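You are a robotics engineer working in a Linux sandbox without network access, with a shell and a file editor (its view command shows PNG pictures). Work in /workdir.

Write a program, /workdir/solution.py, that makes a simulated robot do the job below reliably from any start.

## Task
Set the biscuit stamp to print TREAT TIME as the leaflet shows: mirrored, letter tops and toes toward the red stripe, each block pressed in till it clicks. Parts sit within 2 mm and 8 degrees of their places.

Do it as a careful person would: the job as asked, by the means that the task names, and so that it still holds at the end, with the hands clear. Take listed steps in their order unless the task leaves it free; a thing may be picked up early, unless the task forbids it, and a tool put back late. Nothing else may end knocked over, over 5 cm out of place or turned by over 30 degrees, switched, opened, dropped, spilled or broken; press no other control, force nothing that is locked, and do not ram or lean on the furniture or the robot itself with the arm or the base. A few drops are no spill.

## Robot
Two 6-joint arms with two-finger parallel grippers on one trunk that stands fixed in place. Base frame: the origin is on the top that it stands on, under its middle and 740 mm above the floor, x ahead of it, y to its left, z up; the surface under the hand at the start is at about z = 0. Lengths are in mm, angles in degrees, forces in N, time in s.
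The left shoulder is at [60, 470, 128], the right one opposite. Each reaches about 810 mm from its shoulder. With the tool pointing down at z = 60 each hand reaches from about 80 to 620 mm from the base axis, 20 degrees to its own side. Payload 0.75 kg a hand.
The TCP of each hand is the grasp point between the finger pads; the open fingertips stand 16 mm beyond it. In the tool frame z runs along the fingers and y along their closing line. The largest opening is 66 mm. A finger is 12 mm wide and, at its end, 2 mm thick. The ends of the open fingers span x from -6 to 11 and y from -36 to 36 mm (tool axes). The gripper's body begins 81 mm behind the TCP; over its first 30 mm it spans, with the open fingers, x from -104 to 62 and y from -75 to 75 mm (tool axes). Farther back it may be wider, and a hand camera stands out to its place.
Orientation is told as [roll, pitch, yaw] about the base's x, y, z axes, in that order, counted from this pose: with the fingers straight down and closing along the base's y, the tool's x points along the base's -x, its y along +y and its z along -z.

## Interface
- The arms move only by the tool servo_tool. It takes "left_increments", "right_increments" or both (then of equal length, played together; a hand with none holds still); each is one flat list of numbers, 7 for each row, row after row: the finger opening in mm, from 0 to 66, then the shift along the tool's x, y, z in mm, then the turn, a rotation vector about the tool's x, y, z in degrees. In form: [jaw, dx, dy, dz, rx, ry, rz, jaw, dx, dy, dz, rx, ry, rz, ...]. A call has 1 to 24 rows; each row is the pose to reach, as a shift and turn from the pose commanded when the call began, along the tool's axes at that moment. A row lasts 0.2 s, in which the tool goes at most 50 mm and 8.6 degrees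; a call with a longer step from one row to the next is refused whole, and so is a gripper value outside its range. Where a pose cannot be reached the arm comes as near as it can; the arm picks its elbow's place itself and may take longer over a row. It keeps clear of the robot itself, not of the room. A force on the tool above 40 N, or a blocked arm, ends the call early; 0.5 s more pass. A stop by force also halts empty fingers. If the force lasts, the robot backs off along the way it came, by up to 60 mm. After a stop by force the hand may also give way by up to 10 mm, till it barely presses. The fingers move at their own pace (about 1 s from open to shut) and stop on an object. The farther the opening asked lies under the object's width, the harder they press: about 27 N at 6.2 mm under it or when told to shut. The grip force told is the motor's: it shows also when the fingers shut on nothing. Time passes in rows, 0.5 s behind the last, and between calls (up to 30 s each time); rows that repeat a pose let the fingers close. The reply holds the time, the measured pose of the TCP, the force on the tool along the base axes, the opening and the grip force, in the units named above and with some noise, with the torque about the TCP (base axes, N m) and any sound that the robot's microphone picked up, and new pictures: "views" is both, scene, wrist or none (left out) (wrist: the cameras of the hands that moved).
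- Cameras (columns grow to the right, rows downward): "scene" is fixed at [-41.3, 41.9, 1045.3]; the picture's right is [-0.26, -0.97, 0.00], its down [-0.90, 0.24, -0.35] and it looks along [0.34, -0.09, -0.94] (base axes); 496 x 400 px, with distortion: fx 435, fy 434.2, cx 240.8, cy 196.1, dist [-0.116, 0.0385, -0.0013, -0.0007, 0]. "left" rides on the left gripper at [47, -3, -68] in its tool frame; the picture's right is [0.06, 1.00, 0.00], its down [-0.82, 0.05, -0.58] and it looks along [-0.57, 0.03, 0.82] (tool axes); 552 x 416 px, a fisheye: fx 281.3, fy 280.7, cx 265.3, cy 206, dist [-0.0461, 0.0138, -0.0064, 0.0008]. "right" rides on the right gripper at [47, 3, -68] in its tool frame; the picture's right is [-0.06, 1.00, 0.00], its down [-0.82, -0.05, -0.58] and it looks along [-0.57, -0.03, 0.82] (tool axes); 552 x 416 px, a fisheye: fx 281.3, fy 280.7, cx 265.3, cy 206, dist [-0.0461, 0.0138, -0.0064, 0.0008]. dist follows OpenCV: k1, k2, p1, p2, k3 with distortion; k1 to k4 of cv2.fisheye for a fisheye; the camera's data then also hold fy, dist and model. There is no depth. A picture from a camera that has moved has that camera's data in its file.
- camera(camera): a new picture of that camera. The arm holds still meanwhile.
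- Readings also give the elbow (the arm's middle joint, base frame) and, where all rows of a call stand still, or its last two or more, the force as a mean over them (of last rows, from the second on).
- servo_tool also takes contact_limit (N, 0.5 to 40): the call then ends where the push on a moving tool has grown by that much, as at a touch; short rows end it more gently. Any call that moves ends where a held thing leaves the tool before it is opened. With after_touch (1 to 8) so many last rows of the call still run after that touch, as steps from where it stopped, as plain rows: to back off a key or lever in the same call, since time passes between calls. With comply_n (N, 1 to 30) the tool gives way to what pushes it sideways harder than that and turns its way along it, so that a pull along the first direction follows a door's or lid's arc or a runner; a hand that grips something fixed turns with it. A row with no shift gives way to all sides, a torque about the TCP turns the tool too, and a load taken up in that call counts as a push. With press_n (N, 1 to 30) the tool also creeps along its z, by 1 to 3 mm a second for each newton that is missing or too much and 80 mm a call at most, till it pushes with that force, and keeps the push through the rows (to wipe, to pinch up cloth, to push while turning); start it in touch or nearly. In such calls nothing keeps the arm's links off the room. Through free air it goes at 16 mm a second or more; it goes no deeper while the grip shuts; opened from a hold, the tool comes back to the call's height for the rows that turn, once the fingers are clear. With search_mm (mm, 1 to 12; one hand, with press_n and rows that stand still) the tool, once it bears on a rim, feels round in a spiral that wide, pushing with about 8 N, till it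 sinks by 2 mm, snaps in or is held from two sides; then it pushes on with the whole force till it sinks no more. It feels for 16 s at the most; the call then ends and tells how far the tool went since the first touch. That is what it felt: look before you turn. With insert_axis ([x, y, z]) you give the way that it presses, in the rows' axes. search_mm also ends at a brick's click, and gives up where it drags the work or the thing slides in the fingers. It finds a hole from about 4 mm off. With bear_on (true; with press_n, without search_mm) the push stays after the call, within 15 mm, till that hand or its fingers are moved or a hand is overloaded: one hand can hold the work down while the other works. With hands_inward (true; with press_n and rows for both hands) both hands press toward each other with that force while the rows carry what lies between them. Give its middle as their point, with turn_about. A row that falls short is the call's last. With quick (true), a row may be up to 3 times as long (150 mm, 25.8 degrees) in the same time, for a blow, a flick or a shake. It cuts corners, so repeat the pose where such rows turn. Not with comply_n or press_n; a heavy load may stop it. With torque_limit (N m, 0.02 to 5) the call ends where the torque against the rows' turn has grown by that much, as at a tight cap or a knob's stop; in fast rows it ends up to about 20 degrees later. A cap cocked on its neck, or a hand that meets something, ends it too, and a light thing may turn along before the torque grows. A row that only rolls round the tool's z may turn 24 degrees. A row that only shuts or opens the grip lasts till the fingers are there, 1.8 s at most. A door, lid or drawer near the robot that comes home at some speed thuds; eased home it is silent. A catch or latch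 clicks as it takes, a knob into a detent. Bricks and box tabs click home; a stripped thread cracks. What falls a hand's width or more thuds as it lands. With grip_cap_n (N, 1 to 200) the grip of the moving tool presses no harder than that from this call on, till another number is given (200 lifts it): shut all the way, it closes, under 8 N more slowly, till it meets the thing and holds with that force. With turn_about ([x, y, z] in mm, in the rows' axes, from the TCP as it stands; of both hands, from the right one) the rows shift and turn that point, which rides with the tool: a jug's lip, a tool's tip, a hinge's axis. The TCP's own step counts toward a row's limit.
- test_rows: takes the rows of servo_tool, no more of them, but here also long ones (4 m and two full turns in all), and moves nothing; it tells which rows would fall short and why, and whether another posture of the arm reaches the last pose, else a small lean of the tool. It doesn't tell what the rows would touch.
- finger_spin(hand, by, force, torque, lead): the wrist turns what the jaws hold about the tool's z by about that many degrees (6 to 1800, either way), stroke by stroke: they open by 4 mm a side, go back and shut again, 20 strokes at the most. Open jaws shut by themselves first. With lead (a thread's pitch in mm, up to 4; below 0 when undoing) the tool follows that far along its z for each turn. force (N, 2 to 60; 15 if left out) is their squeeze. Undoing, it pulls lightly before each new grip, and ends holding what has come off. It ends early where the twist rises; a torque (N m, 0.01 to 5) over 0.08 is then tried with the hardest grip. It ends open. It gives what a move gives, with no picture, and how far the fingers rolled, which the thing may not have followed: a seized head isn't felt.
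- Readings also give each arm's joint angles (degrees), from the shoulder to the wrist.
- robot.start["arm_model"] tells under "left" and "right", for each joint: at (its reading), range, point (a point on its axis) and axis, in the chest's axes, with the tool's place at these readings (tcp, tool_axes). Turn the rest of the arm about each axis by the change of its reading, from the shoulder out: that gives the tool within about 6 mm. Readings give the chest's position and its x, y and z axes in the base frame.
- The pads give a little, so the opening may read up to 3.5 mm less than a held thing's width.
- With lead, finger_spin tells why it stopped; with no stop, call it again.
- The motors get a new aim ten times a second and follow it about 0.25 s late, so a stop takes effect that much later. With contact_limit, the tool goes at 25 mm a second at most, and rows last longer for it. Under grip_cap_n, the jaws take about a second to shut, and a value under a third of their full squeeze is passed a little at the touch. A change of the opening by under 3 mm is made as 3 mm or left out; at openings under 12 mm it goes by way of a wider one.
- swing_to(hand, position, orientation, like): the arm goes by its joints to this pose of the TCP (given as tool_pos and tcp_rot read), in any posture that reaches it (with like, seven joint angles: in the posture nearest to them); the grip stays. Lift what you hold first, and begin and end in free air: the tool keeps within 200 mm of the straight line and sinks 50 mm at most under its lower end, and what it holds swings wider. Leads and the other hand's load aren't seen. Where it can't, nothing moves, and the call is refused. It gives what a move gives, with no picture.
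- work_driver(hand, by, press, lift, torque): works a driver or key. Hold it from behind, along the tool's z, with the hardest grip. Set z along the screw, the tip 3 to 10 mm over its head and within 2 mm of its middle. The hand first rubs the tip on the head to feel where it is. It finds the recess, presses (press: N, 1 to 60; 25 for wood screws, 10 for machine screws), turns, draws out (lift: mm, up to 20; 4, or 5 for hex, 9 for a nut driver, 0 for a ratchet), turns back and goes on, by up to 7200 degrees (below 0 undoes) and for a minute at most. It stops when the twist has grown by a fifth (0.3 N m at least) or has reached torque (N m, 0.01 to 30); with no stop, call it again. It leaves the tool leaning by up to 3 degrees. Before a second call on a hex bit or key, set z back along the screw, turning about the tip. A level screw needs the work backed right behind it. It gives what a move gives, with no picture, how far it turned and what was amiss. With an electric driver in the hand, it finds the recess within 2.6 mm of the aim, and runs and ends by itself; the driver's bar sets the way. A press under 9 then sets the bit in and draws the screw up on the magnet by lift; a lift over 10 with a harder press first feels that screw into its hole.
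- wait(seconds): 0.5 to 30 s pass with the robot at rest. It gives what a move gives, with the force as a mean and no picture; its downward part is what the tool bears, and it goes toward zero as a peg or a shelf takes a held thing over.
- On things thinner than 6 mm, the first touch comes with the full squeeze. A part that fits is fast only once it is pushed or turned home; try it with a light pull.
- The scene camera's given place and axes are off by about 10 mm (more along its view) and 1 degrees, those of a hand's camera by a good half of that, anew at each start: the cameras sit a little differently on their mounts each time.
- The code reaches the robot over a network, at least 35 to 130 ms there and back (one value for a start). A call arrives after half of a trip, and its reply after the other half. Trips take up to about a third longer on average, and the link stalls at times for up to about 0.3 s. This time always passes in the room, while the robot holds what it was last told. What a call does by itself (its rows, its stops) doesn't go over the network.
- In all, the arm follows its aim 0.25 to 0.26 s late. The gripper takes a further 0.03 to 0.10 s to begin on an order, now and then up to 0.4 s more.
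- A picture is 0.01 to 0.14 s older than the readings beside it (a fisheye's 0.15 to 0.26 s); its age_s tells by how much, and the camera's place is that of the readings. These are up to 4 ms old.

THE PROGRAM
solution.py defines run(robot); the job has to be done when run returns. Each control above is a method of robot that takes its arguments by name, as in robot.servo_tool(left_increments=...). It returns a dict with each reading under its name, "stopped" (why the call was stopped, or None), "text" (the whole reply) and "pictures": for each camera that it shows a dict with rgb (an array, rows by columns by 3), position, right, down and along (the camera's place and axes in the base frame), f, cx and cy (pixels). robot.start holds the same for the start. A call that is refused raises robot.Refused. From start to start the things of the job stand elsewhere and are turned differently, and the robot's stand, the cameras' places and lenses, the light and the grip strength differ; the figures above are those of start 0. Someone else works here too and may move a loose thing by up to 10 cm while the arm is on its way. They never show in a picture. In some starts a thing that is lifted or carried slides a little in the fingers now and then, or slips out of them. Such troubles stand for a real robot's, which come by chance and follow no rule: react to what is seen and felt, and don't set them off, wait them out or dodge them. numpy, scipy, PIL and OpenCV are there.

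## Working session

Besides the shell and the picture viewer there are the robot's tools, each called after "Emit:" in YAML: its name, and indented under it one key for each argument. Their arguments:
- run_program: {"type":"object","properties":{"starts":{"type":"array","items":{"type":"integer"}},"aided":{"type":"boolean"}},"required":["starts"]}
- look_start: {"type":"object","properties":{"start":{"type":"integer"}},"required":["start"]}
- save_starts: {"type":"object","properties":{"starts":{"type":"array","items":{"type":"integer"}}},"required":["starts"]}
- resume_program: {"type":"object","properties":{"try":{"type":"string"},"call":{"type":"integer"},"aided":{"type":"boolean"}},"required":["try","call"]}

Start 0 reads:
t: 0.0
left_tool_pos: [324.7, 137.7, 230.6]
left_tcp_rot: [0.7, 0.6, -0.2]
left_force: [0.1, 0.2, -0.2]
left_moment: [-0.02, -0.05, -0.02]
left_opening: 66.0
left_grasp_force: 0.1
left_joint angles: [51.5, 13.8, 0.0, 71.4, 0.0, 95.8, 51.2]
left_elbow: [140.0, 369.0, 405.0]
right_tool_pos: [334.9, -109.7, 230.3]
right_tcp_rot: [-0.8, 0.6, 0.3]
right_force: [-0.1, 0.0, 0.2]
right_moment: [0.06, -0.01, -0.03]
right_opening: 66.0
right_grasp_force: 0.0
right_joint angles: [52.6, 20.2, 0.0, 62.0, 0.0, 98.8, 52.3]
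right_elbow: [156.9, -342.9, 389.0]
chest position: [0.0, -0.0, 128.0]
chest axes: [[1.0, 0.0004, 0.0], [-0.0004, 1.0, 0.0], [0.0, 0.0, 1.0]]
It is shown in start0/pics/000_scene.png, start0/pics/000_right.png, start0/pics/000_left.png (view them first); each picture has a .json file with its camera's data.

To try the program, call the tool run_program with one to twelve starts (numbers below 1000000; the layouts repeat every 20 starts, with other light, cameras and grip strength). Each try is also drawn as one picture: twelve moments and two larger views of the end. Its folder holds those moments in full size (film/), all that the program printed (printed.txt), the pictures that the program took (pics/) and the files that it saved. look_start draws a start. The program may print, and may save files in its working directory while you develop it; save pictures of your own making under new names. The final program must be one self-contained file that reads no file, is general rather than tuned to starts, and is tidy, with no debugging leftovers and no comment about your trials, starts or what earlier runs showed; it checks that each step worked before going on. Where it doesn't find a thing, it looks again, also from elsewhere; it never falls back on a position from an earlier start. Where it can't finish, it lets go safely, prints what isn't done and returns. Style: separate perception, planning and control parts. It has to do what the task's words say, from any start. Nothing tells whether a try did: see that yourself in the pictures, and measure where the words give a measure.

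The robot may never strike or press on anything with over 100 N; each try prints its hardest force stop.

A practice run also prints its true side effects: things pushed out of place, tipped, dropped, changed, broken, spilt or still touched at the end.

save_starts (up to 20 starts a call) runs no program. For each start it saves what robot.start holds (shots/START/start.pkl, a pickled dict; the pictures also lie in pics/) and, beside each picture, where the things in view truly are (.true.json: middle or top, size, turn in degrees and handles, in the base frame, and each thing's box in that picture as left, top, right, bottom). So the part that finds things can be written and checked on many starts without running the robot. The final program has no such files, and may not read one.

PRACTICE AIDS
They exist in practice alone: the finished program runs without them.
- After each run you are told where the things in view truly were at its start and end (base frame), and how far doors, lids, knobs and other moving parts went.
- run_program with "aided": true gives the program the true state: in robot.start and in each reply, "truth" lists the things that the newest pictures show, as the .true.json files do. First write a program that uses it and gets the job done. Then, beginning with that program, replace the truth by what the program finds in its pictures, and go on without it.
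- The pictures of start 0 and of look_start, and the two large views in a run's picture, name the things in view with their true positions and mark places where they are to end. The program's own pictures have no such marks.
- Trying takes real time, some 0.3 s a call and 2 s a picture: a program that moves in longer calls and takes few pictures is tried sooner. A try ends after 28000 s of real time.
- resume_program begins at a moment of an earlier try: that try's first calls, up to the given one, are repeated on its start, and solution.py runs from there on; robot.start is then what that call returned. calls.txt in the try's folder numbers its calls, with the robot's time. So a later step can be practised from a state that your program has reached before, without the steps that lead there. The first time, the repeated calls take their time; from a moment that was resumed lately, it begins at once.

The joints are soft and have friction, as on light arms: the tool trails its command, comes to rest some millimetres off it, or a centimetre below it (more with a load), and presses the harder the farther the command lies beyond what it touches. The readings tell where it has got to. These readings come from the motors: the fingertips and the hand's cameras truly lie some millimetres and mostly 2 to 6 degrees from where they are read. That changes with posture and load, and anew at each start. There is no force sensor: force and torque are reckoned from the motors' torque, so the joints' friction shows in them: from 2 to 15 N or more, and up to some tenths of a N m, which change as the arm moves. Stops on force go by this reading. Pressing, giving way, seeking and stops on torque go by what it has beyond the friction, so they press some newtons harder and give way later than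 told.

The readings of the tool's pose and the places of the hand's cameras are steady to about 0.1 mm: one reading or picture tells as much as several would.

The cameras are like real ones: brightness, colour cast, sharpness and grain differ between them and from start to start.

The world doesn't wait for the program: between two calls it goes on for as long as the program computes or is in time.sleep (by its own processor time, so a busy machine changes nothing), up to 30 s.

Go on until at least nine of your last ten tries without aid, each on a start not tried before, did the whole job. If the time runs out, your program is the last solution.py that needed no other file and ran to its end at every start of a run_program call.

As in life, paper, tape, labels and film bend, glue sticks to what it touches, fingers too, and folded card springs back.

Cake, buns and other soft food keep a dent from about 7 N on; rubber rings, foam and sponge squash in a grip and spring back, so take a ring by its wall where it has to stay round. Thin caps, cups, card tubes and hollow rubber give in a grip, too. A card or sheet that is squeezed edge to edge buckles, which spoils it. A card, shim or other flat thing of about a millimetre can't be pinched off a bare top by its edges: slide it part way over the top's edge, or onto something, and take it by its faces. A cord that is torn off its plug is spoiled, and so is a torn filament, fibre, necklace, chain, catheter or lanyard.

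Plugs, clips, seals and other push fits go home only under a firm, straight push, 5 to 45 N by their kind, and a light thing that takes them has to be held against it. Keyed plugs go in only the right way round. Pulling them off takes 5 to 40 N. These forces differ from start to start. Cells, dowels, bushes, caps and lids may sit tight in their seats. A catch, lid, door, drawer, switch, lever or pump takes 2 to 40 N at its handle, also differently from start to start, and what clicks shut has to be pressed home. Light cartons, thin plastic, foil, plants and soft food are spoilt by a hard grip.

```bash
cd /workdir; ls -laR . | head -50; for f in start0/pics/*.json; do echo $f; cat $f; echo; done; nproc; free -g; python3 -V
```

```text
.:
total 16
drwxr-xr-x  4 agent agent 4096 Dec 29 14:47 .
drwxr-xr-x 22 root  root  4096 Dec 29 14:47 ..
drwxr-xr-x  2 agent agent 4096 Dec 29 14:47 pics
drwxr-xr-x  3 agent agent 4096 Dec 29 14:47 start0

./pics:
total 8
drwxr-xr-x 2 agent agent 4096 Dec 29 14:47 .
drwxr-xr-x 4 agent agent 4096 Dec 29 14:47 ..

./start0:
total 12
drwxr-xr-x 3 agent agent 4096 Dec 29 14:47 .
drwxr-xr-x 4 agent agent 4096 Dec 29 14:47 ..
drwxr-xr-x 2 agent agent 4096 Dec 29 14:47 pics

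./start0/pics:
total 980
drwxr-xr-x 2 agent agent   4096 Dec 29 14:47 .
drwxr-xr-x 3 agent agent   4096 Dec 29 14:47 ..
-rw-r--r-- 1 agent agent    271 Jan  1  1970 000_left.json
-rw-r--r-- 1 agent agent 344511 Jan  1  1970 000_left.png
-rw-r--r-- 1 agent agent    273 Jan  1  1970 000_right.json
-rw-r--r-- 1 agent agent 342788 Jan  1  1970 000_right.png
-rw-r--r-- 1 agent agent    274 Jan  1  1970 000_scene.json
-rw-r--r-- 1 agent agent 288412 Jan  1  1970 000_scene.png
start0/pics/000_left.json
{"position": [278.2, 134.3, 299.8], "right": [-0.0561, 0.9983, 0.0135], "down": [0.8222, 0.0385, 0.5679], "along": [0.5664, 0.0429, -0.823], "f": 281.3, "cx": 265.3, "cy": 206.0, "fy": 280.7, "dist": [-0.0461, 0.0138, -0.0064, 0.0008], "model": "fisheye", "age_s": 0.169}
start0/pics/000_right.json
{"position": [288.8, -106.1, 299.0], "right": [0.0548, 0.9984, -0.014], "down": [0.8221, -0.037, 0.5682], "along": [0.5667, -0.0426, -0.8228], "f": 281.3, "cx": 265.3, "cy": 206.0, "fy": 280.7, "dist": [-0.0461, 0.0138, -0.0064, 0.0008], "model": "fisheye", "age_s": 0.179}
start0/pics/000_scene.json
{"position": [-41.3, 41.9, 1045.3], "right": [-0.2583, -0.9661, 0.0], "down": [-0.9046, 0.2419, -0.3509], "along": [0.339, -0.0906, -0.9364], "f": 435.0, "cx": 240.8, "cy": 196.1, "fy": 434.2, "dist": [-0.116, 0.0385, -0.0013, -0.0007, 0], "model": "radial", "age_s": 0.037}
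2
               total        used        free      shared  buff/cache   available
Mem:               3           0           3           0           0           3
Swap:              0           0           0
Python 3.13.15
```

View /workdir/start0/pics/000_scene.png

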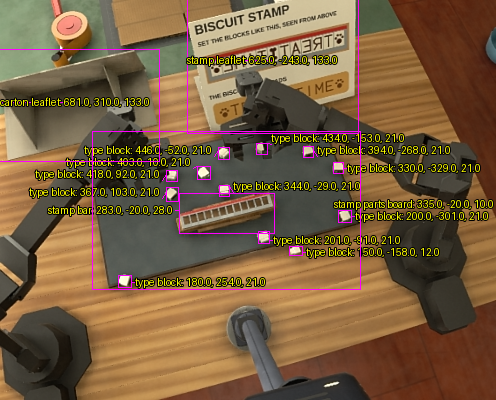

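View /workdir/start0/pics/000_right.png

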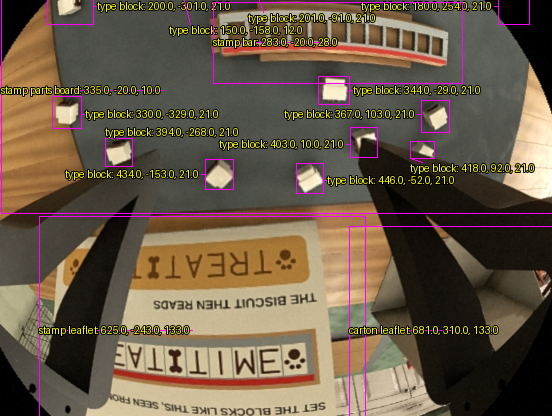

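View /workdir/start0/pics/000_left.png

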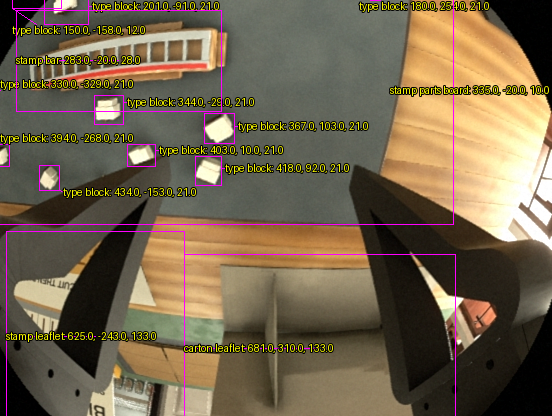

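Emit:
save_starts:
  starts: [0,1,2,3,4,5,6,7,8,9,10,11,12,13,14,15,16,17,18,19]

```text
shots/0: start.pkl, pics/000_scene.true.json, pics/000_right.true.json, pics/000_left.true.json
shots/1: start.pkl, pics/000_scene.true.json, pics/000_right.true.json, pics/000_left.true.json
shots/2: start.pkl, pics/000_scene.true.json, pics/000_right.true.json, pics/000_left.true.json
shots/3: start.pkl, pics/000_scene.true.json, pics/000_right.true.json, pics/000_left.true.json
shots/4: start.pkl, pics/000_scene.true.json, pics/000_right.true.json, pics/000_left.true.json
shots/5: start.pkl, pics/000_scene.true.json, pics/000_right.true.json, pics/000_left.true.json
shots/6: start.pkl, pics/000_scene.true.json, pics/000_right.true.json, pics/000_left.true.json
shots/7: start.pkl, pics/000_scene.true.json, pics/000_right.true.json, pics/000_left.true.json
shots/8: start.pkl, pics/000_scene.true.json, pics/000_right.true.json, pics/000_left.true.json
shots/9: start.pkl, pics/000_scene.true.json, pics/000_right.true.json, pics/000_left.true.json
shots/10: start.pkl, pics/000_scene.true.json, pics/000_right.true.json, pics/000_left.true.json
shots/11: start.pkl, pics/000_scene.true.json, pics/000_right.true.json, pics/000_left.true.json
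shots/12: start.pkl, pics/000_scene.true.json, pics/000_right.true.json, pics/000_left.true.json
shots/13: start.pkl, pics/000_scene.true.json, pics/000_right.true.json, pics/000_left.true.json
shots/14: start.pkl, pics/000_scene.true.json, pics/000_right.true.json, pics/000_left.true.json
shots/15: start.pkl, pics/000_scene.true.json, pics/000_right.true.json, pics/000_left.true.json
shots/16: start.pkl, pics/000_scene.true.json, pics/000_right.true.json, pics/000_left.true.json
shots/17: start.pkl, pics/000_scene.true.json, pics/000_right.true.json, pics/000_left.true.json
shots/18: start.pkl, pics/000_scene.true.json, pics/000_right.true.json, pics/000_left.true.json
shots/19: start.pkl, pics/000_scene.true.json, pics/000_right.true.json, pics/000_left.true.json
```

Emit:
look_start:
  start: 1

```text
t: 0.0
left_tool_pos: [285.9, 37.4, 261.1]
left_tcp_rot: [0.9, 0.5, -0.3]
left_force: [0.8, -0.9, 0.5]
left_moment: [0.0, 0.0, -0.03]
left_opening: 66.0
left_grasp_force: 0.1
left_joint angles: [62.4, 33.2, 0.0, 34.4, 0.0, 113.4, 62.0]
left_elbow: [158.9, 280.1, 347.0]
right_tool_pos: [399.4, -353.9, 260.9]
right_tcp_rot: [-0.3, 0.7, 0.1]
right_force: [-1.3, 0.2, -0.1]
right_moment: [0.01, 0.0, -0.04]
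right_opening: 66.0
right_grasp_force: 0.0
right_joint angles: [18.9, 0.7, 0.0, 83.0, 0.0, 97.1, 18.7]
right_elbow: [120.0, -450.0, 427.2]
chest position: [0.1, -0.1, 128.1]
chest axes: [[1.0, 0.0, 0.0], [0.0, 1.0, 0.0], [0.0, 0.0, 1.0]]
pictures: runs/002_start1/pics/000_scene.png, runs/002_start1/pics/000_right.png, runs/002_start1/pics/000_left.png
```

```bash
cd /workdir; ls -R shots/0 runs; cat shots/0/pics/000_scene.true.json; echo; python3 -c "
import pickle
d=pickle.load(open('shots/0/start.pkl','rb'))
for k,v in d.items():
    if k!='pictures': print(k,':',v)
for k,v in d['pictures'].items():
    print(k,{a:(b if a!='rgb' else b.shape) for a,b in v.items()})
"; pip list 2>/dev/null
```

```text
runs:
002_start1

runs/002_start1:
pics

runs/002_start1/pics:
000_left.json
000_left.png
000_right.json
000_right.png
000_scene.json
000_scene.png

shots/0:
pics
start.pkl

shots/0/pics:
000_left.json
000_left.png
000_left.true.json
000_right.json
000_right.png
000_right.true.json
000_scene.json
000_scene.png
000_scene.true.json
{"time_s": 0.0, "things": [{"name": "type block", "centre": [446.0, -52.0, 21.0], "size": [17.0, 24.0, 25.0], "yaw": -149.0, "tilt": 90, "foot_top_z": [12.0, 29.0], "box": [218, 147, 229, 159]}, {"name": "type block", "centre": [403.0, 10.0, 21.0], "size": [17.0, 24.0, 25.0], "yaw": 113.0, "tilt": 90, "foot_top_z": [12.0, 29.0], "box": [197, 166, 210, 179]}, {"name": "type block", "centre": [394.0, -268.0, 21.0], "size": [17.0, 24.0, 25.0], "yaw": 1.0, "tilt": 90, "foot_top_z": [12.0, 29.0], "box": [303, 146, 313, 157]}, {"name": "type block", "centre": [367.0, 103.0, 21.0], "size": [17.0, 24.0, 25.0], "yaw": 33.0, "tilt": 90, "foot_top_z": [12.0, 29.0], "box": [166, 187, 178, 201]}, {"name": "type block", "centre": [180.0, 254.0, 21.0], "size":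 [17.0, 24.0, 25.0], "yaw": 111.0, "tilt": 90, "foot_top_z": [12.0, 29.0], "box": [118, 275, 131, 287]}, {"name": "type block", "centre": [200.0, -301.0, 21.0], "size": [17.0, 24.0, 25.0], "yaw": -86.0, "tilt": 90, "foot_top_z": [12.0, 29.0], "box": [338, 210, 351, 222]}, {"name": "type block", "centre": [201.0, -91.0, 21.0], "size": [17.0, 24.0, 25.0], "yaw": -170.0, "tilt": 90, "foot_top_z": [12.0, 29.0], "box": [258, 231, 269, 243]}, {"name": "type block", "centre": [150.0, -158.0, 12.0], "size": [17.0, 24.0, 25.0], "yaw": -176.0, "tilt": 90, "foot_top_z": [0.0, 24.0], "box": [289, 246, 302, 255]}, {"name": "type block", "centre": [330.0, -329.0, 21.0], "size": [17.0, 24.0, 25.0], "yaw": -27.0, "tilt": 90, "foot_top_z": [12.0, 29.0], "box": [333, 162, 343, 173]}, {"name": "type block", "centre": [418.0, 92.0, 21.0], "size": [17.0, 24.0, 25.0], "yaw": 159.0, "tilt": 90, "foot_top_z": [12.0, 29.0], "box": [166, 170, 177, 181]}, {"name": "type block", "centre": [434.0, -153.0, 21.0], "size": [17.0, 24.0, 25.0], "yaw": 45.0, "tilt": 90, "foot_top_z": [12.0, 29.0], "box": [256, 143, 267, 154]}, {"name": "type block", "centre": [344.0, -29.0, 21.0], "size": [17.0, 24.0, 25.0], "yaw": 177.0, "tilt": 90, "foot_top_z": [12.0, 29.0], "box": [219, 185, 229, 196]}, {"name": "stamp bar", "centre": [283.0, -20.0, 28.0], "size": [232.0, 44.0, 31.0], "yaw": -90.0, "tilt": 0, "foot_top_z": [12.0, 43.0], "box": [179, 193, 274, 233]}, {"name": "stamp parts board", "centre": [335.0, -20.0, 10.0], "size": [640.0, 320.0, 20.0], "yaw": -90.0, "tilt": 0, "foot_top_z": [0.0, 20.0], "box": [92, 131, 360, 289]}, {"name": "stamp leaflet", "centre": [625.0, -243.0, 133.0], "size": [420.0, 193.0, 265.0], "yaw": -88.0, "tilt": 0, "foot_top_z": [0.0, 265.0], "box": [187, -15, 358, 133]}, {"name": "carton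 leaflet", "centre": [681.0, 310.0, 133.0], "size": [420.0, 193.0, 265.0], "yaw": 90.0, "tilt": 0, "foot_top_z": [0.0, 265.0], "box": [-25, 49, 159, 161]}]}
stopped : None
text : t: 0.0
left_tool_pos: [324.7, 137.7, 230.6]
left_tcp_rot: [0.7, 0.6, -0.2]
left_force: [0.1, 0.2, -0.2]
left_moment: [-0.02, -0.05, -0.02]
left_opening: 66.0
left_grasp_force: 0.1
left_joint angles: [51.5, 13.8, 0.0, 71.4, 0.0, 95.8, 51.2]
left_elbow: [140.0, 369.0, 405.0]
right_tool_pos: [334.9, -109.7, 230.3]
right_tcp_rot: [-0.8, 0.6, 0.3]
right_force: [-0.1, 0.0, 0.2]
right_moment: [0.06, -0.01, -0.03]
right_opening: 66.0
right_grasp_force: 0.0
right_joint angles: [52.6, 20.2, 0.0, 62.0, 0.0, 98.8, 52.3]
right_elbow: [156.9, -342.9, 389.0]
chest position: [0.0, -0.0, 128.0]
chest axes: [[1.0, 0.0004, 0.0], [-0.0004, 1.0, 0.0], [0.0, 0.0, 1.0]]
t : 0.0
left_tool_pos : [324.7, 137.7, 230.6]
left_tcp_rot : [0.7, 0.6, -0.2]
left_force : [0.1, 0.2, -0.2]
left_moment : [-0.02, -0.05, -0.02]
left_opening : 66.0
left_grasp_force : 0.1
left_joint angles : [51.5, 13.8, 0.0, 71.4, 0.0, 95.8, 51.2]
left_elbow : [140.0, 369.0, 405.0]
right_tool_pos : [334.9, -109.7, 230.3]
right_tcp_rot : [-0.8, 0.6, 0.3]
right_force : [-0.1, 0.0, 0.2]
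right_moment : [0.06, -0.01, -0.03]
right_opening : 66.0
right_grasp_force : 0.0
right_joint angles : [52.6, 20.2, 0.0, 62.0, 0.0, 98.8, 52.3]
right_elbow : [156.9, -342.9, 389.0]
chest position : [0.0, -0.0, 128.0]
chest axes : [[1.0, 0.0004, 0.0], [-0.0004, 1.0, 0.0], [0.0, 0.0, 1.0]]
arm_model : {'left': {'at': [51.47, 13.81, 0.0, 71.35, 0.04, 95.8, 51.2], 'range': [[-175.0, 175.0], [-104.0, 70.0], [0.0, 0.0], [2.0, 178.0], [-175.0, 175.0], [-105.0, 126.0], [-175.0, 175.0]], 'point': [[60.0, 470.0, -48.0], [60.0, 470.0, 0.0], [60.0, 470.0, 0.0], [140.6, 368.7, 277.1], [264.8, 212.8, 294.0], [326.8, 134.9, 302.4], [325.7, 136.2, 197.7]], 'axis': [[0.0, 0.0, -1.0], [0.7823, 0.6229, 0.0], [0.0, 0.0, 0.0], [0.7823, 0.6229, 0.0], [-0.6207, 0.7795, -0.0842], [0.7824, 0.6228, -0.0007], [0.0111, -0.0128, 0.9999]], 'slides': [False, False, False, False, False, False, False], 'tcp': [324.7, 137.4, 102.7], 'tool_axes': [[-0.9999, 0.004, 0.0104], [0.0041, 0.9999, 0.0128], [-0.0103, 0.0128, -0.9999]]}, 'right': {'at': [52.64, 20.17, 0.0, 62.01, 0.04, 98.82, 52.34], 'range': [[-175.0, 175.0], [-104.0, 70.0], [0.0, 0.0], [2.0, 178.0], [-175.0, 175.0], [-105.0, 126.0], [-175.0, 175.0]], 'point': [[60.0, -470.0, -48.0], [60.0, -470.0, 0.0], [60.0, -470.0, 0.0], [156.7, -343.4, 261.1], [276.9, -185.9, 288.4], [337.0, -107.1, 302.0], [335.9, -108.5, 197.2]], 'axis': [[0.0, 0.0, 1.0], [-0.7948, 0.6069, 0.0], [0.0, 0.0, 0.0], [-0.7948, 0.6069, 0.0], [0.6012, 0.7874, 0.1362], [-0.7949, 0.6068, 0.0006], [-0.011, -0.0134, -0.9999]], 'slides': [False, False, False, False, False, False, False], 'tcp': [334.9, -109.8, 102.3], 'tool_axes': [[-0.9999, -0.0045, 0.0103], [-0.0046, 0.9999, -0.0133], [-0.0102, -0.0134, -0.9999]]}}
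scene {'position': array([ -41.3,   41.9, 1045.3]), 'right': array([-0.2583, -0.9661,  0.    ]), 'down': array([-0.9046,  0.2419, -0.3509]), 'along': array([ 0.339 , -0.0906, -0.9364]), 'f': 435.0, 'cx': 240.8, 'cy': 196.1, 'fy': 434.2, 'dist': array([-0.116 ,  0.0385, -0.0013, -0.0007,  0.    ]), 'model': 'radial', 'age_s': 0.037, 'rgb': (400, 496, 3)}
right {'position': array([ 288.8, -106.1,  299. ]), 'right': array([ 0.0548,  0.9984, -0.014 ]), 'down': array([ 0.8221, -0.037 ,  0.5682]), 'along': array([ 0.5667, -0.0426, -0.8228]), 'f': 281.3, 'cx': 265.3, 'cy': 206.0, 'fy': 280.7, 'dist': array([-0.0461,  0.0138, -0.0064,  0.0008]), 'model': 'fisheye', 'age_s': 0.179, 'rgb': (416, 552, 3)}
left {'position': array([278.2, 134.3, 299.8]), 'right': array([-0.0561,  0.9983,  0.0135]), 'down': array([0.8222, 0.0385, 0.5679]), 'along': array([ 0.5664,  0.0429, -0.823 ]), 'f': 281.3, 'cx': 265.3, 'cy': 206.0, 'fy': 280.7, 'dist': array([-0.0461,  0.0138, -0.0064,  0.0008]), 'model': 'fisheye', 'age_s': 0.169, 'rgb': (416, 552, 3)}
```

View /workdir/runs/002_start1/pics/000_scene.png

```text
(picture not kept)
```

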